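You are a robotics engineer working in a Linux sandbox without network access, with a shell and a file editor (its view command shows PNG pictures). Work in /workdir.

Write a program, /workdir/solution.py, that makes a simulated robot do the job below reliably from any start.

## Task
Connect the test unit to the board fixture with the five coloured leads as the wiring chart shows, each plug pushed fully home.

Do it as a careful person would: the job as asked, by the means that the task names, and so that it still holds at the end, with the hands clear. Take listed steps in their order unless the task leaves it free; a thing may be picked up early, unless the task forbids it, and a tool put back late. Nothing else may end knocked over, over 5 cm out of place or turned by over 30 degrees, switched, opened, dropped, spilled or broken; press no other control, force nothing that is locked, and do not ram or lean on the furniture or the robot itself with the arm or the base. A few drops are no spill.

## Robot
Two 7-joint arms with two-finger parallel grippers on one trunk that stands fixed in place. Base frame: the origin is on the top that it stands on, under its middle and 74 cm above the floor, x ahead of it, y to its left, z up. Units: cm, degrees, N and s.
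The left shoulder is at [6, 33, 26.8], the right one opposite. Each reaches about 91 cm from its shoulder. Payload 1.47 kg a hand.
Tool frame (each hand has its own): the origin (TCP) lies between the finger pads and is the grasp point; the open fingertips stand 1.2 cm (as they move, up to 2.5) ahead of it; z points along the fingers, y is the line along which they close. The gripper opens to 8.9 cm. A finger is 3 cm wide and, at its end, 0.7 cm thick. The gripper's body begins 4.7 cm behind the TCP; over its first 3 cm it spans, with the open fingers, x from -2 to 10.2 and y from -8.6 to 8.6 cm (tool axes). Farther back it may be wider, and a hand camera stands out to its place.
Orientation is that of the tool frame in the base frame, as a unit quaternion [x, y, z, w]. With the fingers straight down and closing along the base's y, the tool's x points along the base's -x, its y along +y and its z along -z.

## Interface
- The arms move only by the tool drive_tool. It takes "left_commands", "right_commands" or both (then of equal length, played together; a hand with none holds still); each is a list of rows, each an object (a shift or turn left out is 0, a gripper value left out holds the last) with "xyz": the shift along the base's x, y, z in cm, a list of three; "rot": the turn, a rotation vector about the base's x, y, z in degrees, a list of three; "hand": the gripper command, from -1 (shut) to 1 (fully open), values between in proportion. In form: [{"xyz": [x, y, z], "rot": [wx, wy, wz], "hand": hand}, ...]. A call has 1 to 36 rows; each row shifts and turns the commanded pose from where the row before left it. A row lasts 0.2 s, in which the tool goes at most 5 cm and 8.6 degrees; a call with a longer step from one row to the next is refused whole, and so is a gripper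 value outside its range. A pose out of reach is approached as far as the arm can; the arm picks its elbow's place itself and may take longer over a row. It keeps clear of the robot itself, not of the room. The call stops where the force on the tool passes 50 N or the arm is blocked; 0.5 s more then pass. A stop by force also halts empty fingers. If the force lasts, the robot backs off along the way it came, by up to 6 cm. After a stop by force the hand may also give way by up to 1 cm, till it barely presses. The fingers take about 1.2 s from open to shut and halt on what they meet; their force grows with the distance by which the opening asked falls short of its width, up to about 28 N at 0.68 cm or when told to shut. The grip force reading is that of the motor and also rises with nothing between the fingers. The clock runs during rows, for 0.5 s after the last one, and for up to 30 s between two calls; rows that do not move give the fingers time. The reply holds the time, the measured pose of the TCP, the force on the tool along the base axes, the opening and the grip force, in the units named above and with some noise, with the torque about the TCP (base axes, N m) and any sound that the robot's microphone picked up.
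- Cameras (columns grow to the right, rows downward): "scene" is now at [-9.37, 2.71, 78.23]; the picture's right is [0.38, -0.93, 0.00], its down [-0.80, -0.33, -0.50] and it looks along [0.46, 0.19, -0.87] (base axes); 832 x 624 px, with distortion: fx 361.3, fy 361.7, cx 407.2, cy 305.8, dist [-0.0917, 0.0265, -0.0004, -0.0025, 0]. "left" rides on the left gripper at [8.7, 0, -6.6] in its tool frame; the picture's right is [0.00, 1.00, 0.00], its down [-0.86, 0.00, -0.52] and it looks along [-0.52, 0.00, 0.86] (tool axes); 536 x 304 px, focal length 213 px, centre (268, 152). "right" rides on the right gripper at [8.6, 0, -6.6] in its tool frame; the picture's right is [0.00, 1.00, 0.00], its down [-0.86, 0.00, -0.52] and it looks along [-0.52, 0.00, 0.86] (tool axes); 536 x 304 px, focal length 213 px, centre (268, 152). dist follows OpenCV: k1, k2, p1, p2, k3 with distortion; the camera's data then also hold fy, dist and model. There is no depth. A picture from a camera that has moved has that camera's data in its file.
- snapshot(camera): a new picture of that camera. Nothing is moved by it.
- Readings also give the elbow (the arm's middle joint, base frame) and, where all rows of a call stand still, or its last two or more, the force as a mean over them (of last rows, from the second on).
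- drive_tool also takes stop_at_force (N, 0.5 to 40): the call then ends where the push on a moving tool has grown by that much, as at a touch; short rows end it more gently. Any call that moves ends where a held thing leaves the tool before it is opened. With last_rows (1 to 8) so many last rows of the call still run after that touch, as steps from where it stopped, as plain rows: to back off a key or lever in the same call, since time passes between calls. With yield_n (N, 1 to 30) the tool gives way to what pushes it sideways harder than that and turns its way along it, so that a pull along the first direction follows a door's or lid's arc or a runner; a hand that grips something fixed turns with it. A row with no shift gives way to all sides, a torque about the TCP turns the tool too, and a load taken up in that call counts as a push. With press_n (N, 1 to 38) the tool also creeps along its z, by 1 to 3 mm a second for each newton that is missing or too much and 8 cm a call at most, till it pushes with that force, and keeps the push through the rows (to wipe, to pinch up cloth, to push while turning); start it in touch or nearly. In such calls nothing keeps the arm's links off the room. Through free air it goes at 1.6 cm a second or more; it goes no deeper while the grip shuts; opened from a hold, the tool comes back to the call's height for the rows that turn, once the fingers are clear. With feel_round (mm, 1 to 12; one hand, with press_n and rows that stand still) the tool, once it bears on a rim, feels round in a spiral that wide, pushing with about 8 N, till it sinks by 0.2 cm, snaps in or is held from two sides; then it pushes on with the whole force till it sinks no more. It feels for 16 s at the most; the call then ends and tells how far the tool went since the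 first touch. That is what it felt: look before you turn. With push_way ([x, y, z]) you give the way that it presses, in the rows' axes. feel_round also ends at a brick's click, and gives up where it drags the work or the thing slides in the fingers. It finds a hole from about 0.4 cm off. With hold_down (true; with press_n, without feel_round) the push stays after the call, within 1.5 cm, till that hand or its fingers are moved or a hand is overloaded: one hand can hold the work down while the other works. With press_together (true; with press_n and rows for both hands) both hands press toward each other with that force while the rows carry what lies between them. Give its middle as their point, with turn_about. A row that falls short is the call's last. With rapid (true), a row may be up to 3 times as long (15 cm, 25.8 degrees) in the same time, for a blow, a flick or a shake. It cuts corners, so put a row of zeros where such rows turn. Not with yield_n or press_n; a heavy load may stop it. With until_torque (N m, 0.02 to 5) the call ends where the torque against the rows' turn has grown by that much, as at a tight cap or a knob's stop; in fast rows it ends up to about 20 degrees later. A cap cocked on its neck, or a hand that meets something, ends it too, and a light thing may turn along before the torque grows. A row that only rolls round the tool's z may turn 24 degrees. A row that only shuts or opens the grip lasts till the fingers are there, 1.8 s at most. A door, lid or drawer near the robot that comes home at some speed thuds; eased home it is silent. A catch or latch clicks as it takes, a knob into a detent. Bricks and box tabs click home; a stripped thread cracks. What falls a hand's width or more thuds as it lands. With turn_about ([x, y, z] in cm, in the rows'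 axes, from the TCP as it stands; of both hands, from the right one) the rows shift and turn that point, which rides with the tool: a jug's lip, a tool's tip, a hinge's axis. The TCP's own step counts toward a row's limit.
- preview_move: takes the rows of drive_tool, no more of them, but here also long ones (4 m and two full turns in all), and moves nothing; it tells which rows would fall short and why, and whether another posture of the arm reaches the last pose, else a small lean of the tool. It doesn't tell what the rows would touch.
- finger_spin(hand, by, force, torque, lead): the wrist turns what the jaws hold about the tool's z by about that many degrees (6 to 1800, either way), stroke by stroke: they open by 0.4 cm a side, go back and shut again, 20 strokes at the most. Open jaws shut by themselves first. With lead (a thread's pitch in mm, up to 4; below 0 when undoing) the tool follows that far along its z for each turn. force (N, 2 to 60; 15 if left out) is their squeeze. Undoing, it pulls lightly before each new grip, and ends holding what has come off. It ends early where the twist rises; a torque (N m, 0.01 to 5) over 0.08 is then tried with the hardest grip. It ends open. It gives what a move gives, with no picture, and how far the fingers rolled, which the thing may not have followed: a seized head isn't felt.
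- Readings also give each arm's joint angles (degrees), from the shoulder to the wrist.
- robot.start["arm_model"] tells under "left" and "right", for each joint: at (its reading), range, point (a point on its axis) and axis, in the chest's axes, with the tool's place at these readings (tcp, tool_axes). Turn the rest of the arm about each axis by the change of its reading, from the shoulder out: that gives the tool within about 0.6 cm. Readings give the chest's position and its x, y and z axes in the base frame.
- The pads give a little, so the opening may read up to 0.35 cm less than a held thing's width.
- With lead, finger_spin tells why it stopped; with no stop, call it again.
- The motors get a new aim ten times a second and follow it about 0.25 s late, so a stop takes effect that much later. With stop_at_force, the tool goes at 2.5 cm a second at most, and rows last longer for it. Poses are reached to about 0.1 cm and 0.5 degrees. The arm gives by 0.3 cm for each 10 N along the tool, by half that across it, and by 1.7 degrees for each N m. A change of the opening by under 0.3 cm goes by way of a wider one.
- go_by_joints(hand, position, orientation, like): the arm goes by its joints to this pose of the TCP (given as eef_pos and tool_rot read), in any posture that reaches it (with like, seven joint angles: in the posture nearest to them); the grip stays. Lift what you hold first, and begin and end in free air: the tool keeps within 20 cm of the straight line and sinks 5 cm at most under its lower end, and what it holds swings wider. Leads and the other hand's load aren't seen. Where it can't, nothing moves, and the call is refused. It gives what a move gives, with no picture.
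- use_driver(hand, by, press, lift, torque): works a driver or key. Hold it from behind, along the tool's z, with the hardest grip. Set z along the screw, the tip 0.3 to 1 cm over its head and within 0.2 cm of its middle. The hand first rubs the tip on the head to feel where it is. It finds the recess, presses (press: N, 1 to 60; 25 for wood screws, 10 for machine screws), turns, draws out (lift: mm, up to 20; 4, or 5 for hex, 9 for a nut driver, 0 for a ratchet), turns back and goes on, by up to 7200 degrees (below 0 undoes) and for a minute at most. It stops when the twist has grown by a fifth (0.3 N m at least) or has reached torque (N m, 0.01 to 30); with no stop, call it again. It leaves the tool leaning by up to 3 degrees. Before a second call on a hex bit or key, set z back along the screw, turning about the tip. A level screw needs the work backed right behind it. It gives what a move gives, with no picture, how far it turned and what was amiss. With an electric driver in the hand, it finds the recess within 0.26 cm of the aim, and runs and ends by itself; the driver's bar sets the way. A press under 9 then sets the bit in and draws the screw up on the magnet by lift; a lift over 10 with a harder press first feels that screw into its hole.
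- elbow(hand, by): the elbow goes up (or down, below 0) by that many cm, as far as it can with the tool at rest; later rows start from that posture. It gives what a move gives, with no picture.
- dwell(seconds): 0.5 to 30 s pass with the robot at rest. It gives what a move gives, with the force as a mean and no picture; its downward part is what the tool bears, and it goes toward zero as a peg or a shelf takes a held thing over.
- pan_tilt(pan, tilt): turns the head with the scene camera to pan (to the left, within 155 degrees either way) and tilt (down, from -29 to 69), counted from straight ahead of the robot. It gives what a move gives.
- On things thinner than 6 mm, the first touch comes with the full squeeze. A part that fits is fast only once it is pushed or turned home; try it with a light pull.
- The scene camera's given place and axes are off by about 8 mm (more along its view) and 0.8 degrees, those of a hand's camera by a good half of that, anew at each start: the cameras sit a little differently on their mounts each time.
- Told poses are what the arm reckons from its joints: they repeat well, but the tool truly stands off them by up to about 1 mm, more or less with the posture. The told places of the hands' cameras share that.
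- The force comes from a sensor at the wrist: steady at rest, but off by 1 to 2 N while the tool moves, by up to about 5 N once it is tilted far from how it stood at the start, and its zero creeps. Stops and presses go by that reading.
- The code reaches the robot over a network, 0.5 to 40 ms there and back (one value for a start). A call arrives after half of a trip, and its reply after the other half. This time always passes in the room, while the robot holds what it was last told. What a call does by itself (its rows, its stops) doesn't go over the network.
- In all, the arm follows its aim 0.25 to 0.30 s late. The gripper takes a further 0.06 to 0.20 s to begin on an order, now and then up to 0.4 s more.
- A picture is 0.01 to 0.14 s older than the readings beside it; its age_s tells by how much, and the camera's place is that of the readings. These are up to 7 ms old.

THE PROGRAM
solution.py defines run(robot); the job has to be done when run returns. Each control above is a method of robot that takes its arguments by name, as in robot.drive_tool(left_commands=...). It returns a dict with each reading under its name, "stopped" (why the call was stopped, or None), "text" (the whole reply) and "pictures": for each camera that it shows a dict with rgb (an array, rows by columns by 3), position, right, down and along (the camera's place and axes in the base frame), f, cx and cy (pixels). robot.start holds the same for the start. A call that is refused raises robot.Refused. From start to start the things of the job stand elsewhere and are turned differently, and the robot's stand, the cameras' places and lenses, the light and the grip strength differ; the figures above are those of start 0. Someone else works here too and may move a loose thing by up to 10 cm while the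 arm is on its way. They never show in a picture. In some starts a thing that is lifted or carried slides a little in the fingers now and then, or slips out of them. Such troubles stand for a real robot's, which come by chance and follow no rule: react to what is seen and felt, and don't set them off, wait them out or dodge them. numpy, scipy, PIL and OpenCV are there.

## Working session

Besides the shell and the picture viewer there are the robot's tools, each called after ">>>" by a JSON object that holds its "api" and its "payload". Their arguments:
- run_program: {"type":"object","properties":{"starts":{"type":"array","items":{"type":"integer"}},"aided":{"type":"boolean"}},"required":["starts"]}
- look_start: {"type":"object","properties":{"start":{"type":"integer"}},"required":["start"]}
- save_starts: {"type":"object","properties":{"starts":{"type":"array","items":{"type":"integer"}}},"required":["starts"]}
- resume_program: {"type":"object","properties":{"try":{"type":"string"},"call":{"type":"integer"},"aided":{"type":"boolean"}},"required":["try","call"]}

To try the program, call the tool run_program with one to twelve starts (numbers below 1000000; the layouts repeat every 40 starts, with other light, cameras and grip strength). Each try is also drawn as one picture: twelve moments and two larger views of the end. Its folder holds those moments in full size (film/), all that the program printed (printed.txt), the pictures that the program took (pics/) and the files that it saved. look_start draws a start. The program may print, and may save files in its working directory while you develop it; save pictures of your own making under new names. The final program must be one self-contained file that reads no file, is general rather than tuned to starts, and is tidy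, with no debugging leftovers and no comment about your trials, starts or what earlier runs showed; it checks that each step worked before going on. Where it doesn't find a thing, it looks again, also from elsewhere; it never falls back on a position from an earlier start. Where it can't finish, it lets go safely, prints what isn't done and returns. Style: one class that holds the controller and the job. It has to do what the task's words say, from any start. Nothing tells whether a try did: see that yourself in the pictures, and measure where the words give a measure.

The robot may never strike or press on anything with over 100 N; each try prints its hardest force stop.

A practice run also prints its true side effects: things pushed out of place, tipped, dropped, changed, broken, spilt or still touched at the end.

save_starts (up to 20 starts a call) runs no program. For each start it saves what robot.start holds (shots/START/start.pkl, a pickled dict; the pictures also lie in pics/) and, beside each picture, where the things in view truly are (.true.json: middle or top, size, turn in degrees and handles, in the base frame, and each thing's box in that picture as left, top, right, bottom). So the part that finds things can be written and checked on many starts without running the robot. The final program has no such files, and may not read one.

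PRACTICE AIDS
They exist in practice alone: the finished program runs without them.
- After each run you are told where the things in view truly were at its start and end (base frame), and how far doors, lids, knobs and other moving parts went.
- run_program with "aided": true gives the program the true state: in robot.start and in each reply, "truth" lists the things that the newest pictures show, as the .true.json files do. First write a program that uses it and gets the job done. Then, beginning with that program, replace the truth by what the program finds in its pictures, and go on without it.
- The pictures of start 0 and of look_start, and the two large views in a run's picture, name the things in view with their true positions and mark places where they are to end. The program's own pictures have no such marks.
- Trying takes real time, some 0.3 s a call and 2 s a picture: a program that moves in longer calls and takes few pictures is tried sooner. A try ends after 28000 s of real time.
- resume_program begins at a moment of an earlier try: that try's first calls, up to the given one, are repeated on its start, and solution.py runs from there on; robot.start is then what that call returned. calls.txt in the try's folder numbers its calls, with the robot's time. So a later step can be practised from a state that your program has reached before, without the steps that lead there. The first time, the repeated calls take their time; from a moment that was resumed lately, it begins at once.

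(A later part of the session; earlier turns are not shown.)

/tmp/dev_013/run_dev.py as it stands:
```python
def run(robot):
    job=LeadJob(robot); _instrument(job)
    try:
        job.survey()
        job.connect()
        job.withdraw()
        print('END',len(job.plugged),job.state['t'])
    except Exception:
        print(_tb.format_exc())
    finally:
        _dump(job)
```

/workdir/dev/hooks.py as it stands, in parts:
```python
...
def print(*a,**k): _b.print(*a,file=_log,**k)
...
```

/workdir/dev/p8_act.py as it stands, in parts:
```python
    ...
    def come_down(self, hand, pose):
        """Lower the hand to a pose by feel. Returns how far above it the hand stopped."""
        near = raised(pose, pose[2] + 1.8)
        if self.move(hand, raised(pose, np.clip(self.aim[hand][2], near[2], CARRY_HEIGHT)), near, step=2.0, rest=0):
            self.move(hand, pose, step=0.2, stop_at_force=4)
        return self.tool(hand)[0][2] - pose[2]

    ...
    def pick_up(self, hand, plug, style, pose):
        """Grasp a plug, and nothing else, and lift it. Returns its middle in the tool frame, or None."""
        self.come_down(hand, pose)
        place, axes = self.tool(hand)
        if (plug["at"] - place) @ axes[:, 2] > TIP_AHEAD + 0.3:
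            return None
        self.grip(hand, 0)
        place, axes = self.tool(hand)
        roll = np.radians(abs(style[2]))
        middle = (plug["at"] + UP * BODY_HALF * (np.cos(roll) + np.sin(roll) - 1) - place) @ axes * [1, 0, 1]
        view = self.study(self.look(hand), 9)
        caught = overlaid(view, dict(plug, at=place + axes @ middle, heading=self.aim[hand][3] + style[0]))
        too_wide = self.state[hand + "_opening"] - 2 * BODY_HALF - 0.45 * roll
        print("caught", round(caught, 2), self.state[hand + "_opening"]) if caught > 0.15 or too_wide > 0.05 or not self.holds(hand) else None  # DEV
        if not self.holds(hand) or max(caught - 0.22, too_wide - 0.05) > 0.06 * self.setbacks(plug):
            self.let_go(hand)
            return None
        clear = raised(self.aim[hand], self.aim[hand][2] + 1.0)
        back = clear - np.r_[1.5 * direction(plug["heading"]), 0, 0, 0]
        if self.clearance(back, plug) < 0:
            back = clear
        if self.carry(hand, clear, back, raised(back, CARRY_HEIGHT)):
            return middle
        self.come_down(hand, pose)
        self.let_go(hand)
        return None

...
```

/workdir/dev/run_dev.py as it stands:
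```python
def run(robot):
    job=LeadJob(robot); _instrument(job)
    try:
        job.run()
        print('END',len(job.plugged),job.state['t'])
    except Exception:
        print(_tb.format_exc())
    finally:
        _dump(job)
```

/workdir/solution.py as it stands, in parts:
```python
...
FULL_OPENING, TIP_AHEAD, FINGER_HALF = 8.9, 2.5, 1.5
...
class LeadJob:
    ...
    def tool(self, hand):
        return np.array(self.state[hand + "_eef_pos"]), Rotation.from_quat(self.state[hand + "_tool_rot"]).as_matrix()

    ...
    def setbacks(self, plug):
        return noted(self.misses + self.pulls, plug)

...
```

```bash
cd /workdir && grep -n "^[A-Z_]* *=" dev/p1_base.py dev/p5_class.py | head -70; sed -n 1,140p dev/p5_class.py; cat dev/hooks.py; ls runs | tail -5; ls runs/041*
```

```text
dev/p1_base.py:15:HANDS = ("right", "left")
dev/p1_base.py:16:BOXES = ("test unit", "board fixture")
dev/p1_base.py:17:COLOURS = ("red", "yellow", "green", "blue", "black")
dev/p1_base.py:18:UP = np.array([0.0, 0.0, 1.0])
dev/p1_base.py:28:MAP_STEP = 0.15
dev/p1_base.py:38:LEAN_BACK = -36


class LeadJob:
    """Finds the sockets, reads the chart, and plugs in the leads one end at a time."""

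    def __init__(self, robot):
        self.robot = robot
        self.state = robot.start
        self.model = {hand: {key: np.array(value, float) for key, value in robot.start["arm_model"][hand].items()}
                      for hand in HANDS}
        self.chest = np.array(robot.start["chest position"])
        self.aim = {}
        for hand in HANDS:
            self.take_aim(hand)
        self.mount = {hand: np.zeros(7) for hand in HANDS}
        self.sightings = {hand: [] for hand in HANDS}
        self.rows = {}
        self.origin, self.yaw = np.zeros(3), 0.0
        self.wiring = {}
        self.plugged, self.unplugged, self.in_doubt = set(), set(), False
        self.loose, self.layers, self.map_range = [], None, None
        self.misses, self.pulls, self.phantoms, self.spent_spots = [], [], [], []
        self.faults = collections.Counter()

    # ------------------------------------------------------------ frames

    def world(self, u, n, z):
        return self.origin + u * direction(self.yaw) + n * direction(self.yaw - 90) + z * UP

    def bench(self, points):
        return (points - self.origin) @ np.stack([direction(self.yaw), direction(self.yaw - 90), UP], axis=1)

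    def facing(self, u, n, z, swing=0.0, pitch=0.0):
        """A tool pose, given in bench coordinates, that looks at the socket faces."""
        return np.r_[self.world(u, n, z), self.yaw + 90 + swing, pitch, 0.0]

    def home(self, hand):
        return self.facing(-21 if hand == "right" else 21, 18.5, 24)

    # ------------------------------------------------------------ motion

    def tool(self, hand):
        return np.array(self.state[hand + "_eef_pos"]), Rotation.from_quat(self.state[hand + "_tool_rot"]).as_matrix()

    def take_aim(self, hand):
        """Take the measured pose for the commanded one, its heading wound as the wrist joint is."""
        place, axes = self.tool(hand)
        wrist = self.state[hand + "_joint angles"][6] * np.sign(self.model[hand]["axis"][0][2])
        self.aim[hand] = tool_pose(place, axes, self.neutral_heading(hand, place) - wrist)

    def neutral_heading(self, hand, place):
        return bearing(place - self.chest - self.model[hand]["point"][0]) + 180

    def posture(self, hand, pose):
        return arm_posture(self.model[hand], pose[:3] - self.chest, tool_axes(pose))

    def rows_through(self, hand, poses, step, angle):
        """Rows that lead through the poses in straight lines."""
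        rows, last = [], self.aim[hand]
        for pose in poses:
            pose = np.array(pose, float)
            neutral = self.neutral_heading(hand, pose[:3])
            pose[3] = neutral + wrap(pose[3] - neutral)
            change = pose - last
            count = int(np.ceil(max(np.linalg.norm(change[:3]) / step, np.abs(change[3:]).sum() / angle, 1e-6)))
            for between in np.linspace(last, pose, count + 1)[1:]:
                rows.append({"xyz": (between - last)[:3].tolist(),
                             "rot": turn_between(tool_axes(last), tool_axes(between)).tolist()})
                last = between
        return rows

    def reaches(self, hand, *poses):
        rows = self.rows_through(hand, poses, 30, 45)
        return "every row is in reach" in self.robot.preview_move(**{hand + "_commands": rows})["text"]

    def drive(self, hand, rows, **options):
        self.state = self.robot.drive_tool(**{hand + "_commands": rows}, **options)
        self.take_aim(hand)
        self.in_doubt |= self.heard("pop")

    def heard(self, sound):
        return any(line.startswith("heard") and sound in line for line in self.state["text"].splitlines())

    def move(self, hand, *poses, opening=None, step=4.5, rest=1, **options):
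        """Drive through the poses. True if the tool was not stopped and arrived."""
        rows = self.rows_through(hand, poses, step, 8.3)
        if opening is not None:
            rows[0]["hand"] = 2 * opening / FULL_OPENING - 1
        rows += [{}] * rest
        for first in range(0, len(rows), 36):
            self.drive(hand, rows[first:first + 36], **options)
            if self.state["stopped"]:
                return False
        return self.is_at(hand, poses[-1])

    def is_at(self, hand, pose):
        return np.linalg.norm(self.aim[hand][:3] - pose[:3]) < 0.7

    def grip(self, hand, opening):
        """Open or shut the fingers where they stand. Returns the opening that they reach."""
        self.move(hand, self.aim[hand], opening=opening, rest=2)
        return self.state[hand + "_opening"]

    def go_home(self, hand):
        """Lift the empty hand clear of everything and take it, in its plain posture, to where it overlooks the bench."""
        home = self.home(hand)
        if self.is_at(hand, home):
            return
        if self.aim[hand][2] < 16:
            above = raised(self.aim[hand], max(self.aim[hand][2], 10.5))
            self.move(hand, above, self.way_out(above, 17), rest=0)
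        arrived = self.move(hand, home, opening=FULL_OPENING)
        if not arrived or abs(self.state[hand + "_joint angles"][2]) > 18:
            self.settle(hand, home)

    def way_out(self, pose, height=CARRY_HEIGHT):
        """The pose lifted to a height and moved clear of the boxes' faces."""
        out = raised(pose, height)
        out[:3] += max(8 - self.bench(out[:3])[1], 0) * direction(self.yaw - 90)
        return out

    def withdraw(self):
        for hand in sorted(HANDS, key=lambda hand: self.aim[hand][2]):
            self.go_home(hand)

    def make_room(self, hand):
        """Take the other hand out of this one's way."""
        other, parked = ("left", self.facing(36, 16, 28)) if hand == "right" else ("right", self.facing(-27, 42, 28))
        if not self.is_at(other, parked):
            self.withdraw()
            self.move(other, parked, rest=0)

    def settle(self, hand, pose):
        """Go to a pose in free air and bring the arm into its plain posture there."""
        joints = self.posture(hand, pose)
        if joints is not None:
            try:
                self.state = self.robot.go_by_joints(
                    hand=hand, position=pose[:3].tolist(), like=joints.tolist(),
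                    orientation=Rotation.from_matrix(tool_axes(pose)).as_quat().tolist())


# ---- dev hooks
import pickle as _pk, time as _time, traceback as _tb
_log=open('log.txt','w',buffering=1) if __name__!='solution_check' else None
import builtins as _b
def print(*a,**k): _b.print(*a,file=_log,**k)
def _instrument(job):
    mv=job.move
    def move(hand,*poses,**kw):
        ok=mv(hand,*poses,**kw); s=job.state
        p,R=job.tool(hand); e=p-np.array(poses[-1])[:3]
        snd=[x for x in s['text'].split('\n') if 'heard' in x]
        print(f"  [{s['t']:.1f}] {hand[0]} ->{np.round(job.bench(p),2)} h{wrap(job.aim[hand][3]-job.yaw-90):.0f} e{np.round(e,2)} F{s.get(hand+'_mean force',s[hand+'_wrist_force'])} o{s[hand+'_opening']} q{np.round(s[hand+'_joint angles']).astype(int)} {'' if ok else 'NOT-ARRIVED'} {(s['stopped'] or '')[:90]} {snd or ''}")
        return ok
    job.move=move
    job._views=[]
    lk=job.look
    def look(c):
        v=lk(c); job._views.append(dict(cam=c,told=v['told'],t=job.state['t'],tool=job.tool(c) if c in HANDS else None,opening=job.state.get(c+'_opening'),mount=job.mount.get(c),tag=_tb.extract_stack()[-2].name))
        return v
    job.look=look
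def _dump(job):
    vs=[]
    for v in job._views:
        t=dict(v['told']); t['png']=cv2.imencode('.png',t.pop('rgb'))[1]; vs.append(dict(v,told=t))
    keep={k:getattr(job,k,None) for k in ('mount','rows','origin','yaw','model','chest','wiring','plugged')}
    _pk.dump(dict(keep,views=vs),open('dump.pkl','wb'))

041_start486
041_start489
041_start496
041_start514
041_start523
runs/041_start474:
calls.txt
dump.pkl
film
film.png
log.txt
pics
printed.txt
solution.py

runs/041_start480:
calls.txt
dump.pkl
film
film.png
log.txt
pics
printed.txt
solution.py

runs/041_start483:
calls.txt
dump.pkl
film
film.png
log.txt
pics
printed.txt
solution.py

runs/041_start486:
calls.txt
dump.pkl
film
film.png
log.txt
pics
printed.txt
solution.py

runs/041_start489:
calls.txt
dump.pkl
film
film.png
log.txt
pics
printed.txt
solution.py

runs/041_start496:
calls.txt
dump.pkl
film
film.png
log.txt
pics
printed.txt
solution.py

runs/041_start514:
calls.txt
dump.pkl
film
film.png
log.txt
pics
printed.txt
solution.py

runs/041_start523:
calls.txt
dump.pkl
film
film.png
log.txt
pics
printed.txt
solution.py
```

```bash
cd /workdir && cat dev/p7_plan.py
```

```text
    # ------------------------------------------------------------ planning

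    def clearance(self, pose, but=None, opening=GRASP_OPENING):
        """How far the hand stays from the boxes, the robot's feet and the plugs, bar one that it is after."""
        points = pose[:3] + HAND_POINTS[opening] @ tool_axes(pose).T
        local = self.bench(points)
        gaps = [self.foot_distance(points) - np.where(points[:, 2] < BOX_HEIGHT, FOOT_RADIUS, FOOT_RADIUS - 2)]
        for box, hand in enumerate(HANDS):
            u = self.bench(self.rows[hand][box][:3])[0]
            left, right = u - BOX_HALF_WIDTH, u + BOX_HALF_WIDTH
            gaps.append(block_distance(local, (left, -BOX_DEPTH, -9), (right, 0, BOX_HEIGHT)))
        gaps.append(block_distance(local, (left + 3, -BOX_DEPTH, -9), (right - 3, -1.5, BOARD_HEIGHT)))
        for colour, box in self.plugged:
            u = self.bench(self.socket(HANDS[box], colour, box)[0])[0]
            gaps.append(block_distance(local, (u - BODY_HALF, 0, -9), (u + BODY_HALF, 5.5, SOCKET_HEIGHT + BODY_HALF)))
        for plug in self.loose:
            if but is None or (plug["colour"], plug["box"]) != (but["colour"], but["box"]):
                own = (points - plug["at"]) @ plug_axes(plug["heading"])
                gaps.append(block_distance(own, (-2.3, -0.5, -9), (2.6, 0.5, BODY_HALF)))
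        return np.min(gaps)

    def fits(self, hand, pose, but=None, opening=GRASP_OPENING):
        """Whether the hand can come down along its fingers to a pose."""
        way_down = [pose, raised(pose, pose[2] + 3), raised(pose, HOVER_HEIGHT)]
        return (all(self.clearance(step, but, opening) > 0.15 for step in way_down)
                and all(self.posture(hand, step) is not None for step in (pose, raised(pose, HOVER_HEIGHT + 4))))

    def lowered(self, pose, room, gap):
        """The pose moved along the fingers until their tips are a gap above the bench, and above any other cable."""
        axes = tool_axes(pose)
        tips = pose[:3] + TIP_POINTS @ axes.T
        floor = np.where(self.on_map(room, tips) < 0.2, 2 * CABLE_RADIUS + 0.07, gap)
        return raised(pose, pose[2] + (floor - tips[:, 2]).max())

    def plug_grasp(self, plug, room, style):
        """The pose that grasps a plug in a style (flip, pitch, roll), or None if the hand has no room for it."""
        flip, pitch, roll = style
        pose = np.r_[plug["at"], plug["heading"] + flip, pitch, roll]
        pose[:3] += tool_axes(pose) @ [0 if flip else GRASP_SETBACK, 0, -2.2]
        pose = self.lowered(pose, room, 0.05 if roll else 0.18)
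        depth = (plug["at"] - pose[:3]) @ tool_axes(pose)[:, 2]
        return pose if depth < TIP_AHEAD + 0.16 and self.clearance(pose, plug) > 0.15 else None

    def plugging_hand(self, plug):
        """The hand nearer to the plug's box; after every third failure the other one takes its turn."""
        return HANDS[(plug["box"] + self.faults[plug["colour"], plug["box"]] // 3) % 2]

    def grasps(self, plug):
        """The best few ways to grasp a plug, as (hand, style, pose)."""
        room = self.room(plug["colour"])
        first = self.plugging_hand(plug)
        found = []
        for flip, pitch, roll in itertools.product((0, 180), (0, 14, -12), (0, 8, -8, 13, -13, 18, -18)):
            pose = self.plug_grasp(plug, room, (flip, pitch, roll))
            if pose is not None:
                penalty = (abs(roll) + abs(pitch)) / 5 + 8 * (flip > 0 or pitch < 0)
                found += [(penalty + 8 * (hand != first), hand, (flip, pitch, roll), pose) for hand in HANDS]
        ranked = [grasp[1:] for grasp in sorted(found, key=lambda grasp: grasp[0])]
        return list(itertools.islice((grasp for grasp in ranked if self.fits(grasp[0], grasp[2], plug)), 8))

    def anchor(self, colour, box):
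        """Where a lead's cable is free to bend once it is plugged into a box."""
        mouth, inward = self.socket(HANDS[box], colour, box)
        return (mouth - 7 * inward) * [1, 1, 0]

    def other_end(self, plug):
        """Where the lead's other end is, if that is known, and whether it is plugged in."""
        if (plug["colour"], 1 - plug["box"]) in self.plugged:
            return self.anchor(plug["colour"], 1 - plug["box"]), True
        others = [other["at"] for other in self.loose
                  if other["colour"] == plug["colour"] and other["box"] != plug["box"]]
        return (others[0] if others else None), False

    def ends_over(self, plug):
        """The leads that pass within a finger's reach of a plug, nearest first, each by its end on that side."""
        body = plug["at"] + np.outer(np.linspace(-1.5, 2.5, 9), direction(plug["heading"]))
        gaps = sorted((self.on_map(self.distance_to([colour]), body).mean(), colour)
                      for colour in COLOURS if colour != plug["colour"])
        return [(colour, int(self.bench(plug["at"])[0] > 0)) for gap, colour in gaps if gap < 2.0]

    def setbacks(self, plug):
        return noted(self.misses + self.pulls, plug)

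    def urgency(self, plug):
        """Low for a plug that later leads would bury and whose plugging in spoils nothing for the others."""
        u, n, _ = self.bench(plug["at"])
        cost = n + max(abs(u) - 20, 0)
        anchor = self.anchor(plug["colour"], plug["box"])
        end, fixed = self.other_end(plug)
        if end is not None and not fixed:
            dragged = trailed(end, anchor, LEAD_LENGTH - 7)
            pull = np.linalg.norm((dragged - end)[:2])
            cost += 0.4 * pull + 12 * (pull > 2 and self.bench(dragged)[1] < 8)
        onward = self.world(0, 14, 0) if end is None else end
        mouth = self.socket(HANDS[plug["box"]], plug["colour"], plug["box"])[0] * [1, 1, 0]
        hanging = np.r_[np.linspace(mouth, anchor, 6), np.linspace(anchor, anchor + 12 * unit(onward - anchor), 8)]
        for other in self.loose:
            cost += 25 * (other is not plug and np.linalg.norm(hanging - other["at"], axis=1).min() < 4.5)
        return cost + 6 * self.setbacks(plug) + 3 * self.faults[plug["colour"], plug["box"]] + 15 * plug["hidden"]

    def open_ground(self, points, room):
        """How good places are for a plug to lie: clear of other leads, of the boxes and of the bench's edge."""
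        u, n, _ = np.moveaxis(self.bench(points), -1, 0)
        inside = np.minimum.reduce([n - 13, BENCH_EDGE - 8 - n, 34 - np.abs(u), self.foot_distance(points) - 19])
        return np.minimum(self.on_map(room, points), 2.6) + 0.6 * np.minimum(inside, 0)

    def cable_grasps(self, plug):
        """Places to pinch a plug's cable, nearest to the plug first, as (hand, pose)."""
        own = self.cable_map(plug["colour"])
        ridge = cv2.GaussianBlur(own, (0, 0), 0.25 / MAP_STEP)
        points = self.map_points(CABLE_RADIUS)
        strand = points[own > 0.4]
        crest = (ridge > 0.25) & (ridge == ndimage.maximum_filter(ridge, (7, 1))) | \
                (ridge > 0.25) & (ridge == ndimage.maximum_filter(ridge, (1, 7)))
        room = self.room(plug["colour"])
        end, fixed = self.other_end(plug)
        nearest = 5 + 2 * max(noted(self.pulls, plug) - 1, 0)
        for spot in sorted(points[crest], key=lambda spot: np.linalg.norm(spot - plug["at"])):
            distance = np.linalg.norm(spot - plug["at"])
            near = strand[np.linalg.norm(strand - spot, axis=1) < 2.0]
            if distance < nearest or len(near) < 25 or self.on_map(room, spot) < 1.3:
                continue
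            if noted(self.spent_spots, dict(plug, at=spot)):
                continue
            if end is not None and np.linalg.norm(spot - end) < (8 if fixed else 5):
                continue
            _, spread, ways = np.linalg.svd(near - near.mean(axis=0), full_matrices=False)
            if spread[0] < 0.95 * np.sqrt(len(near)) or spread[1] > 0.25 * spread[0]:
                continue
            nearest = distance + 0.7
            hands = HANDS if self.bench(spot)[0] < -4 else HANDS[::-1]
            for hand, flip in itertools.product(hands, (0, 180)):
                pose = self.lowered(np.r_[near.mean(axis=0), bearing(ways[0]) + flip, 0, 0], room, 0.0)
                if pose[2] < TIP_AHEAD + 0.1 and self.fits(hand, pose):
                    yield hand, pose

    def sweeps(self, plug):
        """Poses, nearest to a plug first, that lean the shut fingertips in between its cable and the boxes."""
        cells = self.bench(self.map_points(0))
        strip = (cells[..., 1] > 0.6) & (cells[..., 1] < 7)
        own = strip & (self.cable_map(plug["colour"]) > 0.4)
        leads = own | strip & (self.layers.max(axis=0) > 0.4)
        for u in sorted(np.arange(-24, 25, 1.5), key=lambda u: abs(u - self.bench(plug["at"])[0]))[:18]:
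            in_line = np.abs(cells[..., 0] - u) < FINGER_HALF
            if (own & in_line).sum() < 20:
                continue
            n = np.percentile(cells[leads & in_line, 1], 5) - 0.35
            spot = self.world(u, max(n, 1.5), 0.12)
            if noted(self.spent_spots, dict(plug, at=spot)) or any(
                    np.linalg.norm(other["at"] - spot) < 4 for other in self.loose):
                continue
            for side, hand in itertools.product((1, -1), HANDS[::-1 if u > -4 else 1]):
                pose = np.r_[spot, self.yaw + 90 + 90 * side, 0, -side * (36 if n < 2.5 else 26)]
                pose[:3] -= tool_axes(pose) @ [0, 0.75 * side, TIP_AHEAD]
                if self.fits(hand, pose, opening=0):
                    yield hand, spot, pose
```

```bash
cd /workdir && sed -n 10,45p dev/p1_base.py; python3 - <<'E'
import glob,re
# find, in dev logs, each grasp descent (first 'NOT-ARRIVED' or stop line after closeup) and what followed
n=0;early=[]
for f in sorted(glob.glob('runs/0[234]*/log.txt')):
    L=open(f).read().split('\n')
    for i,l in enumerate(L):
        if l.startswith('closeup') and i+3<len(L) and i>0:
            a,b,c=L[i+1],L[i+2],L[i+3]
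            m=re.search(r' e\[ *(\S+) +(\S+) +(\S+) *\]',b)
            if not (a.startswith('  [') and m and c.startswith('  [')): continue
            n+=1
            if 'NOT-ARRIVED' in b:
                early.append((f,float(m.group(3)),re.search(r'F\[.*?\]',b).group(0),re.search(r'F\[.*?\] o\S+',c).group(0),'STOP' if 'NOT-ARR' in c else ''))
print(n,len(early))
for e in early: print(e)
E
```

```text
import numpy as np
from scipy import ndimage
from scipy.optimize import least_squares
from scipy.spatial.transform import Rotation

HANDS = ("right", "left")
BOXES = ("test unit", "board fixture")
COLOURS = ("red", "yellow", "green", "blue", "black")
UP = np.array([0.0, 0.0, 1.0])

# The equipment.
SOCKET_PITCH, SOCKET_HEIGHT, SOCKET_RADIUS = 3.8, 4.0, 0.85
BOX_HALF_WIDTH, BOX_HEIGHT, BOX_DEPTH, BOARD_HEIGHT = 10.4, 8.3, 13.0, 12.5
BENCH_EDGE, FOOT_RADIUS = 28.3, 6.5
BODY_LENGTH, BODY_HALF, PIN_LENGTH, SLEEVE_LENGTH = 3.0, 0.65, 1.4, 1.0
CABLE_RADIUS, LEAD_LENGTH = 0.2, 46.0

# The grid on which the bench top is mapped.
MAP_STEP = 0.15
MAP_U, MAP_N = np.arange(-62, 62, MAP_STEP), np.arange(-5, 32, MAP_STEP)

# The gripper.
FULL_OPENING, TIP_AHEAD, FINGER_HALF = 8.9, 2.5, 1.5
GRASP_OPENING, GRASP_SETBACK, SAG = 2.2, 0.6, 0.12
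CARRY_HEIGHT, HOVER_HEIGHT = 8.8, 12.0
PUSH_FORCE, SNAG_FORCE, SLIDE_FORCE = 18, 10, 5
MOST_STEPS, MOST_PULLS = 48, 4
# The upper arm leans back no further than this, so that the elbow stays off the partition.
LEAN_BACK = -36


# ---------------------------------------------------------------- geometry

def unit(v):
    return np.asarray(v, float) / np.linalg.norm(v)

1105 18
('runs/020_start96/log.txt', 0.29, 'F[0.2, 0.2, 0.9]', 'F[-0.22, 0.68, 1.13] o1.28', '')
('runs/020_start96/log.txt', 0.66, 'F[-0.1, -0.2, 0.0]', 'F[0.0, 0.2, 0.2] o2.24', '')
('runs/023_start161/log.txt', 0.16, 'F[-0.7, -0.5, 0.3]', 'F[-1.13, 0.03, 0.68] o1.41', '')
('runs/023_start163/log.txt', -0.04, 'F[-0.6, 0.6, 1.6]', 'F[-0.23, 0.31, 0.61] o1.32', '')
('runs/023_start175/log.txt', 0.25, 'F[-0.3, 0.4, 2.1]', 'F[-0.33, 0.88, 2.45] o1.32', '')
('runs/025_start32/log.txt', 0.2, 'F[0.1, -0.6, -0.3]', 'F[-0.02, 0.15, 0.76] o1.37', '')
('runs/026_start175/log.txt', 0.32, 'F[0.3, -1.3, 0.8]', 'F[0.3, -0.8, -0.1] o2.16', '')
('runs/026_start32/log.txt', 0.17, 'F[0.1, -0.4, -0.3]', 'F[-0.36, 0.26, 0.28] o1.41', '')
('runs/026_start38/log.txt', 0.42, 'F[0.3, 0.2, 0.3]', 'F[0.1, 0.1, 0.0] o2.26', '')
('runs/027_start215/log.txt', 0.29, 'F[-0.2, 0.0, 1.1]', 'F[-0.38, 0.17, 0.39] o1.32', '')
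('runs/027_start78/log.txt', 0.26, 'F[0.2, -1.8, 1.2]', 'F[0.11, -0.87, 2.33] o0.0', 'STOP')
('runs/029_start238/log.txt', 0.27, 'F[0.2, -2.6, 1.7]', 'F[-0.15, -0.78, 1.93] o0.0', 'STOP')
('runs/029_start255/log.txt', 0.31, 'F[0.5, -0.7, 0.6]', 'F[0.24, -0.41, 0.7] o1.32', '')
('runs/029_start256/log.txt', 0.88, 'F[0.1, 0.3, 1.3]', 'F[-0.2, 0.0, 0.2] o2.23', '')
('runs/031_start410/log.txt', 0.32, 'F[0.4, 0.4, 0.9]', 'F[0.27, 0.21, 0.31] o1.31', '')
('runs/032_start419/log.txt', 0.39, 'F[0.2, 0.2, -0.3]', 'F[-0.2, 0.6, -0.8] o2.2', '')
('runs/032_start428/log.txt', -0.01, 'F[0.3, 0.3, 0.3]', 'F[0.34, 0.2, 1.23] o1.27', '')
('runs/041_start514/log.txt', 0.34, 'F[-0.4, 0.6, 0.6]', 'F[-1.88, -0.31, 5.06] o0.09', 'STOP')
```

```bash
cd /workdir && for f in runs/027_start78 runs/029_start238 runs/041_start514; do echo == $f; grep -n -B3 -A3 "o0.0\(9\)\? .*NOT-ARRIVED" $f/log.txt | cut -c1-260 | head -24; done
```

```text
== runs/027_start78
35-closeup green [-17.55   3.08   0.65] 173 0.89 0.0
36-  [81.6] r ->[-17.1    4.53   4.78] h83 e[ 0.04 -0.01 -0.02] F[-0.1, -0.3, 0.0] o2.2 q[ 63  21   1 125  33  30  -2]   
37-  [84.3] r ->[-16.95   4.03   3.26] h83 e[ 0.15 -0.01  0.26] F[0.2, -1.8, 1.2] o2.2 q[ 63  23   2 124  34  29  -3] NOT-ARRIVED stopped in row 11 (right hand): the force on the tool changed by as much as was asked; the 
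38:  [85.9] r ->[-16.83   4.03   3.61] h83 e[0.09 0.09 0.35] F[0.11, -0.87, 2.33] o0.0 q[ 63  23   2 124  34  29  -3] NOT-ARRIVED stopped in row 3 (right hand): the held thing left the tool; the commanded pose is now the 
39-caught 0.0 0.0
40-  [87.6] r ->[-16.81   4.04   3.61] h83 e[0.02 0.   0.  ] F[-0.16, -0.32, 0.68] o2.2 q[ 63  23   2 124  34  29  -3]   
41-  [89.1] r ->[-17.34   8.45  16.99] h83 e[ 0.04 -0.01 -0.01] F[0.0, 0.2, -0.2] o2.2 q[ 60   5  -2 124  24  48   4]   
== runs/029_start238
24-  [59.0] l ->[ 7.48  9.16 11.89] h90 e[ 0.   -0.01  0.  ] F[0.64, 0.52, -0.57] o0.0 q[ 21  21  -6 110 -15  82  67]   
25-  [60.6] l ->[7.46 3.69 4.43] h90 e[-0.02 -0.04  0.05] F[0.7, 0.5, -0.6] o0.0 q[ 22  22  -9 124 -17  67  68]   
26-  [63.7] l ->[7.49 2.32 2.62] h90 e[-0.04  0.02  0.04] F[0.5, 0.4, -0.6] o0.0 q[ 21  22 -10 127 -18  63  68]   
27:  [70.3] l ->[7.7  8.28 2.21] h90 e[-0.31  0.65 -0.06] F[-6.8, 7.6, 16.1] o0.0 q[ 22  31  -8 113 -14  69  69] NOT-ARRIVED  
28-  [71.4] l ->[ 7.53 13.72  8.37] h90 e[ 0.22 -0.5  -0.43] F[0.5, 0.7, -0.7] o2.2 q[ 24  31  -6 101 -12  81  68]   
29-  [72.6] l ->[ 7.51 19.94 16.91] h89 e[-0.05 -0.02 -0.09] F[0.6, 0.3, -1.2] o2.2 q[ 26  36  -6  78 -11 100  66]   
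30-  [76.5] l ->[20.97 18.52 23.97] h0 e[-0.01 -0.03 -0.03] F[-0.1, -0.2, 0.1] o8.83 q[  2  18   0  93   0  70 -43]   
--
36-closeup green [-17.67   3.06   0.65] 170 0.9 0.0
37-  [91.7] r ->[-17.28   4.5    4.85] h81 e[0.03 0.01 0.05] F[0.0, -0.3, 0.1] o2.16 q[ 64  20   0 126  34  29  -1]   
38-  [94.3] r ->[-17.22   3.93   3.27] h81 e[ 0.01 -0.01  0.27] F[0.2, -2.6, 1.7] o2.16 q[ 64  23   1 126  36  27  -2] NOT-ARRIVED stopped in row 11 (right hand): the force on the tool changed by as much as was asked; the 
39:  [96.0] r ->[-17.13   3.98   3.52] h81 e[0.1  0.02 0.25] F[-0.15, -0.78, 1.93] o0.0 q[ 64  22   1 126  36  28  -2] NOT-ARRIVED stopped in row 3 (right hand): the held thing left the tool; the commanded pose is now the 
40-caught 0.0 0.0
41-  [98.0] r ->[-17.12   3.98   3.52] h81 e[0.   0.01 0.  ] F[-0.27, -0.32, -0.03] o2.2 q[ 64  22   1 126  36  28  -2]   
42-  [100.1] r ->[-17.76   8.35  16.97] h81 e[-0.02  0.08 -0.03] F[-0.3, -0.3, -0.3] o2.2 q[ 61   4  -3 126  24  47   6]   
--
49-  [116.8] r ->[-13.57   9.69  12.01] h90 e[0.01 0.   0.01] F[-0.47, -0.37, -0.13] o0.0 q[ 57  19  -9 116  50  55 -30]   
50-  [118.4] r ->[-13.43   4.2    4.4 ] h90 e[0.07 0.03 0.02] F[-0.7, -0.6, -0.2] o0.0 q[ 61  29  -6 115  59  46 -35]   
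51-  [121.6] r ->[-13.56   2.84   2.61] h90 e[-0.06 -0.03  0.03] F[-0.6, -0.3, -0.5] o0.0 q[ 62  32  -4 114  61  44 -36]   
52:  [127.7] r ->[-13.33   7.79   2.18] h90 e[-0.86  1.07 -0.18] F[-5.3, 4.7, 14.2] o0.0 q[ 56  32  -5 114  59  47 -41] NOT-ARRIVED  
53-  [128.9] r ->[-13.56  13.36   7.88] h90 e[ 0.29 -0.63 -0.92] F[-0.2, -0.2, -0.7] o2.2 q[ 53  24  -9 116  52  54 -37] NOT-ARRIVED  
54-  [130.0] r ->[-13.65  19.97  17.02] h90 e[-0.02 -0.07  0.02] F[-0.2, 0.1, -0.8] o2.2 q[ 48  15 -13 112  42  67 -32]   
55-  [134.0] r ->[-20.9   18.47  24.08] h0 e[0.05 0.09 0.08] F[-0.1, -0.3, 0.0] o8.88 q[ 50  -7   2 122   1  64  96]   
== runs/041_start514
106-closeup black [13.93 12.55  0.65] -9 0.83 0.08
107-  [252.8] l ->[13.36 12.48  4.76] h-99 e[ 0.03 -0.   -0.01] F[0.2, 0.1, 0.1] o2.19 q[  -8   17   12  129   -6   35 -136]   
108-  [255.4] l ->[13.45 12.41  3.31] h-98 e[0.05 0.12 0.34] F[-0.4, 0.6, 0.6] o2.19 q[  -8   19   12  130   -7   32 -134] NOT-ARRIVED stopped in row 10 (left hand): the force on the tool changed by as much as was asked; the  
109:  [256.5] l ->[13.57 12.66  3.83] h-98 e[ 0.26 -0.09  0.52] F[-1.88, -0.31, 5.06] o0.09 q[  -8   18   12  130   -7   32 -135] NOT-ARRIVED stopped in row 1 (left hand): the force on the tool passed its limit at 50 N (the readings 
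110-caught 0.0 0.09
111-  [259.2] l ->[13.64 12.77  4.03] h-99 e[ 0.13 -0.03  0.2 ] F[-0.06, -0.17, 0.27] o2.16 q[  -8   18   12  130   -7   32 -135]   
112-  [260.7] l ->[13.23 12.26 16.33] h-99 e[-0.36  0.09 -0.67] F[0.2, -0.1, 0.3] o2.16 q[ -10    3   14  125   -1   51 -139] NOT-ARRIVED  
```

```bash
cd /workdir && python3 - <<'E'
import sys
p='dev/p8_act.py'; s=open(p).read()
old='''        self.come_down(hand, pose)
        place, axes = self.tool(hand)
        if (plug["at"] - place) @ axes[:, 2] > TIP_AHEAD + 0.3:
            return None
'''
new='''        short = self.come_down(hand, pose)
        place, axes = self.tool(hand)
        if short > 0.22 + 0.04 * self.setbacks(plug) or (plug["at"] - place) @ axes[:, 2] > TIP_AHEAD + 0.3:
            return None
'''
assert s.count(old)==1
open(p,'w').write(s.replace(old,new))
E
cat dev/build.sh dev/final.sh; cd dev && ./build.sh dev/run_dev.py; cd .. ; wc -l solution.py; grep -n "short >" solution.py
```

```text
#!/bin/bash
# usage: build.sh [runfile]
cd /workdir; cat dev/p[0-9]*.py > dev/core.py
if [ -n "$1" ]; then cat dev/core.py dev/hooks.py $1 > solution.py; fi
python3 -m py_compile dev/core.py solution.py
#!/bin/bash
cd /workdir; cat dev/p[0-9]*.py > dev/core.py
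grep -v '# DEV$' dev/core.py > solution.py
printf '\n\ndef run(robot):\n    LeadJob(robot).run()\n' >> solution.py
python3 -m py_compile solution.py; grep -n "print(" solution.py; wc -l solution.py
1616 solution.py
1197:        if short > 0.22 + 0.04 * self.setbacks(plug) or (plug["at"] - place) @ axes[:, 2] > TIP_AHEAD + 0.3:
```

>>> {"api": "run_program", "payload": {"starts": [554,594,526,558,535,536,530,552]}}

```text
start 554: the program ran to its end; ended at 654 s after 335 calls; force stops 0; side effects: none; picture: runs/042_start554/film.png
truly, at the start (base frame, cm): yellow test lead middle [49.9, 10.9, 0.3]; yellow plug middle [34.1, -7.4, 0.7], turned 92.0 degrees; yellow plug middle [65.8, 29.2, 0.7], turned 33.0 degrees; red test lead middle [36.0, 9.6, 0.3]; red plug middle [18.4, -6.3, 0.7], turned 118.0 degrees; red plug middle [55.4, 23.2, 0.7], turned -10.0 degrees; green test lead middle [44.5, 18.1, 0.5]; green plug middle [25.2, 3.5, 0.7], turned 32.0 degrees; green plug middle [62.8, 33.9, 0.7], turned 96.0 degrees; black test lead middle [36.4, 13.5, 0.5]; black plug middle [25.5, -7.9, 0.7], turned 50.0 degrees; black plug middle [51.2, 31.9, 0.7], turned 122.0 degrees; blue test lead middle [32.1, 23.0, 0.3]; blue plug middle [14.7, 6.1, 0.7], turned 17.0 degrees; blue plug middle [49.4, 39.9, 0.7], turned 47.0 degrees
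truly, at the end (base frame, cm): yellow test lead middle [42.0, 18.3, 1.9]; yellow plug middle [26.4, 19.6, 4.0], turned -118.0 degrees; yellow plug middle [41.5, 34.5, 4.0], turned 6.0 degrees; red test lead middle [38.5, 16.1, 2.0]; red plug middle [21.0, 14.2, 4.0], turned -133.0 degrees; red plug middle [38.7, 31.9, 4.0], turned 34.0 degrees; green test lead middle [47.9, 24.4, 1.8]; green plug middle [31.8, 24.9, 4.0], turned -149.0 degrees; green plug middle [46.8, 39.9, 4.0], turned 1.0 degrees; black test lead middle [41.0, 19.3, 1.7]; black plug middle [23.7, 16.9, 4.0], turned -110.0 degrees; black plug middle [44.1, 37.2, 4.0], turned 34.0 degrees; blue test lead middle [46.9, 25.2, 1.8]; blue plug middle [29.1, 22.3, 4.0], turned -162.0 degrees; blue plug middle [49.4, 42.6, 4.0], turned -74.0 degrees

start 594: the program ran to its end; ended at 546 s after 286 calls; force stops 0; side effects: none; picture: runs/042_start594/film.png
truly, at the start (base frame, cm): yellow test lead middle [49.9, 10.9, 0.3]; yellow plug middle [34.1, -7.4, 0.7], turned 92.0 degrees; yellow plug middle [65.8, 29.2, 0.7], turned 33.0 degrees; red test lead middle [36.0, 9.6, 0.3]; red plug middle [18.4, -6.3, 0.7], turned 118.0 degrees; red plug middle [55.4, 23.2, 0.7], turned -10.0 degrees; green test lead middle [44.5, 18.1, 0.5]; green plug middle [25.2, 3.5, 0.7], turned 32.0 degrees; green plug middle [62.8, 33.9, 0.7], turned 96.0 degrees; black test lead middle [36.4, 13.5, 0.5]; black plug middle [25.5, -7.9, 0.7], turned 50.0 degrees; black plug middle [51.2, 31.9, 0.7], turned 122.0 degrees; blue test lead middle [32.1, 23.0, 0.3]; blue plug middle [14.7, 6.1, 0.7], turned 17.0 degrees; blue plug middle [49.4, 39.9, 0.7], turned 47.0 degrees; wiring chart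 middle [46.7, 79.6, 13.3], turned 29.0 degrees
truly, at the end (base frame, cm): yellow test lead middle [42.2, 18.5, 1.9]; yellow plug middle [26.4, 19.6, 4.0], turned -115.0 degrees; yellow plug middle [41.4, 34.6, 4.0], turned -139.0 degrees; red test lead middle [37.0, 14.7, 2.0]; red plug middle [21.0, 14.2, 4.0], turned -66.0 degrees; red plug middle [38.7, 31.9, 4.0], turned 47.0 degrees; green test lead middle [48.2, 24.8, 1.8]; green plug middle [31.8, 24.9, 4.0], turned -147.0 degrees; green plug middle [46.8, 39.9, 4.0], turned -176.0 degrees; black test lead middle [41.0, 19.5, 1.5]; black plug middle [23.8, 16.8, 4.0], turned -125.0 degrees; black plug middle [44.1, 37.2, 4.0], turned -143.0 degrees; blue test lead middle [46.8, 24.9, 1.8]; blue plug middle [29.1, 22.3, 4.0], turned -178.0 degrees; blue plug middle [49.5, 42.6, 4.0], turned -138.0 degrees

start 526: the program ran to its end; ended at 504 s after 271 calls; force stops 0; side effects: none; picture: runs/042_start526/film.png
truly, at the start (base frame, cm): yellow test lead middle [47.7, 13.6, 0.3]; yellow plug middle [31.3, -4.3, 0.7], turned 48.0 degrees; yellow plug middle [64.0, 31.4, 0.7], turned 38.0 degrees; red test lead middle [32.4, -2.5, 0.3]; red plug middle [12.7, -16.5, 0.7], turned 36.0 degrees; red plug middle [52.3, 11.4, 0.7], turned 9.0 degrees; green test lead middle [40.8, 30.2, 0.3]; green plug middle [27.2, 10.6, 0.7], turned 67.0 degrees; green plug middle [57.0, 48.0, 0.7], turned -155.0 degrees; black test lead middle [32.3, 10.3, 0.3]; black plug middle [15.3, -6.8, 0.7], turned 26.0 degrees; black plug middle [49.4, 27.5, 0.7], turned 51.0 degrees; blue test lead middle [35.5, 22.2, 0.3]; blue plug middle [16.8, 6.8, 0.7], turned 37.0 degrees; blue plug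 middle [54.2, 37.5, 0.7], turned 44.0 degrees; wiring chart middle [42.0, 67.2, 13.3], turned 31.0 degrees
truly, at the end (base frame, cm): yellow test lead middle [35.0, 11.3, 1.8]; yellow plug middle [19.4, 12.5, 4.0], turned 85.0 degrees; yellow plug middle [34.3, 27.5, 4.0], turned 87.0 degrees; red test lead middle [30.8, 7.8, 2.0]; red plug middle [13.9, 7.1, 4.0], turned -106.0 degrees; red plug middle [31.7, 24.8, 4.0], turned 41.0 degrees; green test lead middle [42.0, 19.5, 1.9]; green plug middle [24.7, 17.9, 4.0], turned 45.0 degrees; green plug middle [39.7, 32.9, 4.0], turned -168.0 degrees; black test lead middle [34.4, 12.5, 1.9]; black plug middle [16.6, 9.8, 4.0], turned 29.0 degrees; black plug middle [37.0, 30.2, 4.0], turned 29.0 degrees; blue test lead middle [39.6, 17.6, 1.9]; blue plug middle [22.0, 15.2, 4.0], turned -135.0 degrees; blue plug middle [42.5, 35.5, 4.0], turned -108.0 degrees

start 558: the program ran to its end; ended at 672 s after 346 calls; force stops 0; side effects: none; picture: runs/042_start558/film.png
truly, at the start (base frame, cm): yellow test lead middle [53.0, 17.4, 0.3]; yellow plug middle [36.8, -0.5, 0.7], turned 91.0 degrees; yellow plug middle [69.3, 35.3, 0.7], turned 31.0 degrees; red test lead middle [44.6, 14.4, 0.3]; red plug middle [28.0, -3.1, 0.7], turned 41.0 degrees; red plug middle [61.4, 31.9, 0.7], turned 6.0 degrees; green test lead middle [43.9, 28.0, 0.3]; green plug middle [23.9, 14.6, 0.7], turned 21.0 degrees; green plug middle [64.5, 40.4, 0.7], turned 25.0 degrees; black test lead middle [27.0, 20.1, 0.3]; black plug middle [9.2, 3.8, 0.7], turned 30.0 degrees; black plug middle [44.9, 36.5, 0.7], turned 45.0 degrees; blue test lead middle [48.1, 28.6, 0.4]; blue plug middle [30.9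, 14.0, 0.7], turned 70.0 degrees; blue plug middle [61.4, 48.0, 0.7], turned 144.0 degrees
truly, at the end (base frame, cm): yellow test lead middle [41.3, 17.9, 2.1]; yellow plug middle [26.4, 19.6, 4.0], turned 168.0 degrees; yellow plug middle [41.5, 34.5, 4.0], turned -118.0 degrees; red test lead middle [38.4, 15.6, 1.9]; red plug middle [21.0, 14.2, 4.0], turned 51.0 degrees; red plug middle [38.7, 31.9, 4.0], turned 144.0 degrees; green test lead middle [47.5, 24.7, 4.0]; green plug middle [31.8, 24.9, 4.0], turned -156.0 degrees; green plug middle [46.8, 39.9, 4.0], turned -147.0 degrees; black test lead middle [41.3, 19.4, 1.9]; black plug middle [23.7, 16.9, 4.0], turned -147.0 degrees; black plug middle [44.1, 37.2, 4.0], turned 33.0 degrees; blue test lead middle [46.6, 24.6, 2.1]; blue plug middle [29.1, 22.3, 4.0], turned -25.0 degrees; blue plug middle [49.5, 42.6, 4.0], turned -120.0 degrees

start 535: the program ran to its end; ended at 1679 s after 744 calls; force stops 1, the hardest at 180 N; side effects: none; picture: runs/042_start535/film.png
truly, at the start (base frame, cm): yellow test lead middle [44.1, 6.2, 0.3]; yellow plug middle [25.5, -9.3, 0.7], turned 83.0 degrees; yellow plug middle [62.6, 21.7, 0.7], turned 23.0 degrees; red test lead middle [35.3, 6.7, 0.3]; red plug middle [16.3, -8.3, 0.7], turned 33.0 degrees; red plug middle [54.3, 21.7, 0.7], turned -2.0 degrees; green test lead middle [42.0, 24.3, 0.3]; green plug middle [21.9, 11.0, 0.7], turned -109.0 degrees; green plug middle [61.7, 38.3, 0.7], turned 23.0 degrees; black test lead middle [26.8, 11.6, 0.3]; black plug middle [8.4, -4.0, 0.7], turned -7.0 degrees; black plug middle [44.2, 28.4, 0.7], turned 50.0 degrees; blue test lead middle [34.4, 21.5, 0.5]; blue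 plug middle [16.8, 4.9, 0.9], turned -42.0 degrees; blue plug middle [52.4, 37.3, 0.7], turned 104.0 degrees; wiring chart middle [40.6, 72.0, 13.3], turned 21.0 degrees
truly, at the end (base frame, cm): yellow test lead middle [40.9, 11.6, 1.1]; yellow plug middle [19.3, 12.5, 4.0], turned 16.0 degrees; yellow plug middle [62.4, 21.6, 0.7], turned -69.0 degrees; red test lead middle [30.5, 7.8, 1.7]; red plug middle [13.9, 7.1, 4.0], turned 36.0 degrees; red plug middle [31.6, 24.8, 4.0], turned -177.0 degrees; green test lead middle [41.8, 26.5, 0.9]; green plug middle [24.7, 17.9, 4.0], turned -141.0 degrees; green plug middle [61.7, 37.3, 0.7], turned -78.0 degrees; black test lead middle [33.5, 16.0, 1.1]; black plug middle [16.6, 9.8, 4.0], turned -135.0 degrees; black plug middle [44.7, 36.4, 0.7], turned 70.0 degrees; blue test lead middle [38.8, 23.3, 1.1]; blue plug middle [22.0, 15.2, 4.0], turned 67.0 degrees; blue plug middle [50.5, 43.7, 0.7], turned -60.0 degrees

start 536: the program ran to its end; ended at 742 s after 388 calls; force stops 0; side effects: none; picture: runs/042_start536/film.png
truly, at the start (base frame, cm): yellow test lead middle [55.4, 18.7, 0.3]; yellow plug middle [37.9, 3.1, 0.7], turned 77.0 degrees; yellow plug middle [71.0, 37.0, 0.7], turned 83.0 degrees; red test lead middle [46.7, 15.6, 0.4]; red plug middle [30.4, -2.1, 0.7], turned 168.0 degrees; red plug middle [64.4, 31.8, 0.7], turned 26.0 degrees; green test lead middle [43.0, 12.3, 0.3]; green plug middle [23.6, -2.2, 0.7], turned 179.0 degrees; green plug middle [63.6, 24.9, 0.7], turned 25.0 degrees; black test lead middle [32.2, 17.1, 0.3]; black plug middle [13.5, 1.7, 0.7], turned 21.0 degrees; black plug middle [50.8, 32.5, 0.7], turned 45.0 degrees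; blue test lead middle [28.9, 21.4, 0.3]; blue plug middle [10.3, 5.9, 0.7], turned 12.0 degrees; blue plug middle [47.4, 37.0, 0.7], turned 43.0 degrees; wiring chart middle [48.7, 78.1, 13.3], turned 38.0 degrees
truly, at the end (base frame, cm): yellow test lead middle [43.5, 20.0, 1.7]; yellow plug middle [26.4, 19.6, 4.0], turned 160.0 degrees; yellow plug middle [41.5, 34.5, 4.0], turned 29.0 degrees; red test lead middle [37.8, 14.9, 1.8]; red plug middle [21.0, 14.2, 4.0], turned -55.0 degrees; red plug middle [38.7, 31.9, 4.0], turned 21.0 degrees; green test lead middle [44.7, 22.5, 1.8]; green plug middle [31.7, 25.0, 4.0], turned -145.0 degrees; green plug middle [46.7, 39.9, 4.0], turned 35.0 degrees; black test lead middle [41.0, 23.8, 1.9]; black plug middle [23.7, 16.9, 4.0], turned -161.0 degrees; black plug middle [44.1, 37.3, 4.0], turned 82.0 degrees; blue test lead middle [45.5, 25.9, 1.8]; blue plug middle [29.1, 22.3, 4.0], turned -138.0 degrees; blue plug middle [49.5, 42.6, 4.0], turned -46.0 degrees

start 530: the program ran to its end; ended at 608 s after 328 calls; force stops 0; side effects: none; picture: runs/042_start530/film.png
truly, at the start (base frame, cm): yellow test lead middle [36.0, -4.6, 0.3]; yellow plug middle [19.6, -22.4, 0.7], turned 90.0 degrees; yellow plug middle [52.3, 13.3, 0.7], turned 31.0 degrees; red test lead middle [28.4, -3.2, 0.3]; red plug middle [11.7, -20.7, 0.7], turned 41.0 degrees; red plug middle [45.1, 14.3, 0.7], turned 6.0 degrees; green test lead middle [35.3, 11.2, 0.3]; green plug middle [18.3, -6.1, 0.7], turned 33.0 degrees; green plug middle [52.2, 28.5, 0.7], turned 44.0 degrees; black test lead middle [21.4, 3.6, 0.3]; black plug middle [2.2, -11.1, 0.7], turned 19.0 degrees; black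 plug middle [40.5, 18.4, 0.7], turned 43.0 degrees; blue test lead middle [27.2, 12.2, 0.3]; blue plug middle [9.3, -4.1, 0.7], turned 15.0 degrees; blue plug middle [45.1, 28.5, 0.7], turned 45.0 degrees; wiring chart middle [43.4, 64.0, 13.3], turned 31.0 degrees
truly, at the end (base frame, cm): yellow test lead middle [31.6, 7.8, 1.9]; yellow plug middle [15.8, 8.9, 3.9], turned -145.0 degrees; yellow plug middle [30.8, 23.9, 4.0], turned 27.0 degrees; red test lead middle [27.2, 4.4, 1.8]; red plug middle [10.4, 3.6, 4.0], turned -88.0 degrees; red plug middle [28.1, 21.3, 4.0], turned -19.0 degrees; green test lead middle [37.1, 13.6, 1.8]; green plug middle [21.1, 14.3, 4.0], turned 178.0 degrees; green plug middle [36.2, 29.3, 4.0], turned -151.0 degrees; black test lead middle [30.8, 9.0, 1.9]; black plug middle [13.1, 6.3, 4.0], turned 99.0 degrees; black plug middle [33.5, 26.6, 4.0], turned 13.0 degrees; blue test lead middle [36.3, 15.0, 1.9]; blue plug middle [18.5, 11.6, 4.0], turned -39.0 degrees; blue plug middle [38.9, 32.0, 4.0], turned 25.0 degrees

start 552: the program ran to its end; ended at 545 s after 298 calls; force stops 0; side effects: none; picture: runs/042_start552/film.png
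truly, at the start (base frame, cm): yellow test lead middle [47.4, 14.6, 0.3]; yellow plug middle [31.3, -3.4, 0.7], turned 91.0 degrees; yellow plug middle [63.6, 32.6, 0.7], turned 32.0 degrees; red test lead middle [22.5, 11.5, 0.3]; red plug middle [6.2, -6.4, 0.7], turned 102.0 degrees; red plug middle [38.8, 29.4, 0.7], turned 4.0 degrees; green test lead middle [38.7, 12.9, 0.3]; green plug middle [20.9, -3.6, 0.7], turned 30.0 degrees; green plug middle [56.5, 29.2, 0.7], turned 42.0 degrees; black test lead middle [33.6, 25.9, 0.3]; black plug middle [17.3, 8.0, 0.7], turned 33.0 degrees; black plug middle [49.9, 43.8, 0.7], turned 53.0 degrees; blue test lead middle [31.1, 18.0, 0.3]; blue plug middle [12.9, 2.0, 0.7], turned 39.0 degrees; blue plug middle [49.0, 34.2, 0.7], turned 59.0 degrees
truly, at the end (base frame, cm): yellow test lead middle [35.0, 11.2, 2.0]; yellow plug middle [19.3, 12.5, 4.0], turned -135.0 degrees; yellow plug middle [34.3, 27.5, 4.0], turned 95.0 degrees; red test lead middle [30.6, 7.8, 1.7]; red plug middle [13.9, 7.1, 4.0], turned 36.0 degrees; red plug middle [31.6, 24.8, 4.0], turned -84.0 degrees; green test lead middle [40.3, 16.8, 2.0]; green plug middle [24.7, 17.9, 4.0], turned -116.0 degrees; green plug middle [39.7, 32.9, 4.0], turned 146.0 degrees; black test lead middle [34.9, 13.5, 1.7]; black plug middle [16.6, 9.8, 4.0], turned -131.0 degrees; black plug middle [37.0, 30.2, 4.0], turned -131.0 degrees; blue test lead middle [40.0, 18.0, 2.2]; blue plug middle [22.0, 15.2, 4.0], turned 45.0 degrees; blue plug middle [42.4, 35.5, 4.0], turned 45.0 degrees
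```

```bash
cd /workdir && python3 dev/sl.py 042 535 | cut -c1-260 | head -150; cat runs/042_start535/printed.txt | tail
```

```text
== 535 
chart ((0, 2, 4, 3, 1), (0, 1, 3, 4, 2)) [0.55 0.9 ] [[0.96, 0.98, 0.99, 0.99, 0.98], [0.83, 0.95, 0.92, 0.97, 0.77]]
52 SWEEP green 0 [-11.5 4.3] left [-3. 5.1 2.7] -26.0 51.7
79 H green0 [-11.7 6.3] R (0, 0, -8) snap
118 H blue0 [-17.1 5.7] R  snap
157 H red1 [18.5 19.5] L  NO[0.11 0.27 0.24] rocked True -1.2
202 H black1 [16. 8.6] L  !passed its limit@211 caught 0.0 0.0
231 H black1 [30.3 -3.1] L (0, 0, 8) caught 0.0 0.0
265 H blue1 [31.5 1.3] L  caught 0.0 0.0
296 H black0 [-14.9 8.5] R  snap
334 SWEEP black 1 [22.1 2.5] left [18. 3.9 2.7] -26.0 333.8
367 SWEEP black 1 [22.2 2.5] left [15. 5.1 2.7] -26.0 366.9
400 SWEEP black 1 [22.1 2.5] left [12. 5.6 2.7] -26.0 400.1
432 PULL black 1 [22.1 2.6] left [-2.8 11.9] [-6.2 10.]
465 H yellow0 [-23.3 21.1] R  snap
507 H red0 [-32.5 13.2] R (0, 0, 8) snap
548 H green1 [34.7 13.6] L (0, 0, 8) caught 0.0 0.0
584 H yellow1 [24.1 25.3] L  caught 0.0 0.0
617 PULL green 1 [34.7 13.6] left [30.9 10.4] [27. 15.]
648 H green1 [34.7 13.6] L (0, 0, 8) caught 0.0 0.0
682 PULL yellow 1 [24.1 25.3] left [19.2 24.4] [17.8 18.]
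715 H yellow1 [24.1 25.3] L  caught 0.0 0.0
749 PULL green 1 [34.7 13.5] left [28.7 8.9] [25.1 13.7]
784 H green1 [34.7 13.6] L (0, 0, 8) caught 0.0 0.0
820 PULL yellow 1 [24.1 25.3] left [16.6 23.8] [15.3 17.5]
854 H yellow1 [24.1 25.3] L  caught 0.0 0.0
888 PULL green 1 [34.7 13.6] left [26.5 7.8] [21.3 15.2]
920 H green1 [34.7 13.6] L (0, 0, 8) caught 0.0 0.0
954 PULL yellow 1 [24.1 25.3] left [14. 23.1] [12.8 16.7]
987 H yellow1 [24.1 25.3] L  caught 0.0 0.0
1020 PULL green 1 [34.7 13.6] left [24. 7.] [19.4 14.7]
1053 H green1 [34.7 13.6] L (0, 0, 8) caught 0.0 0.0
```

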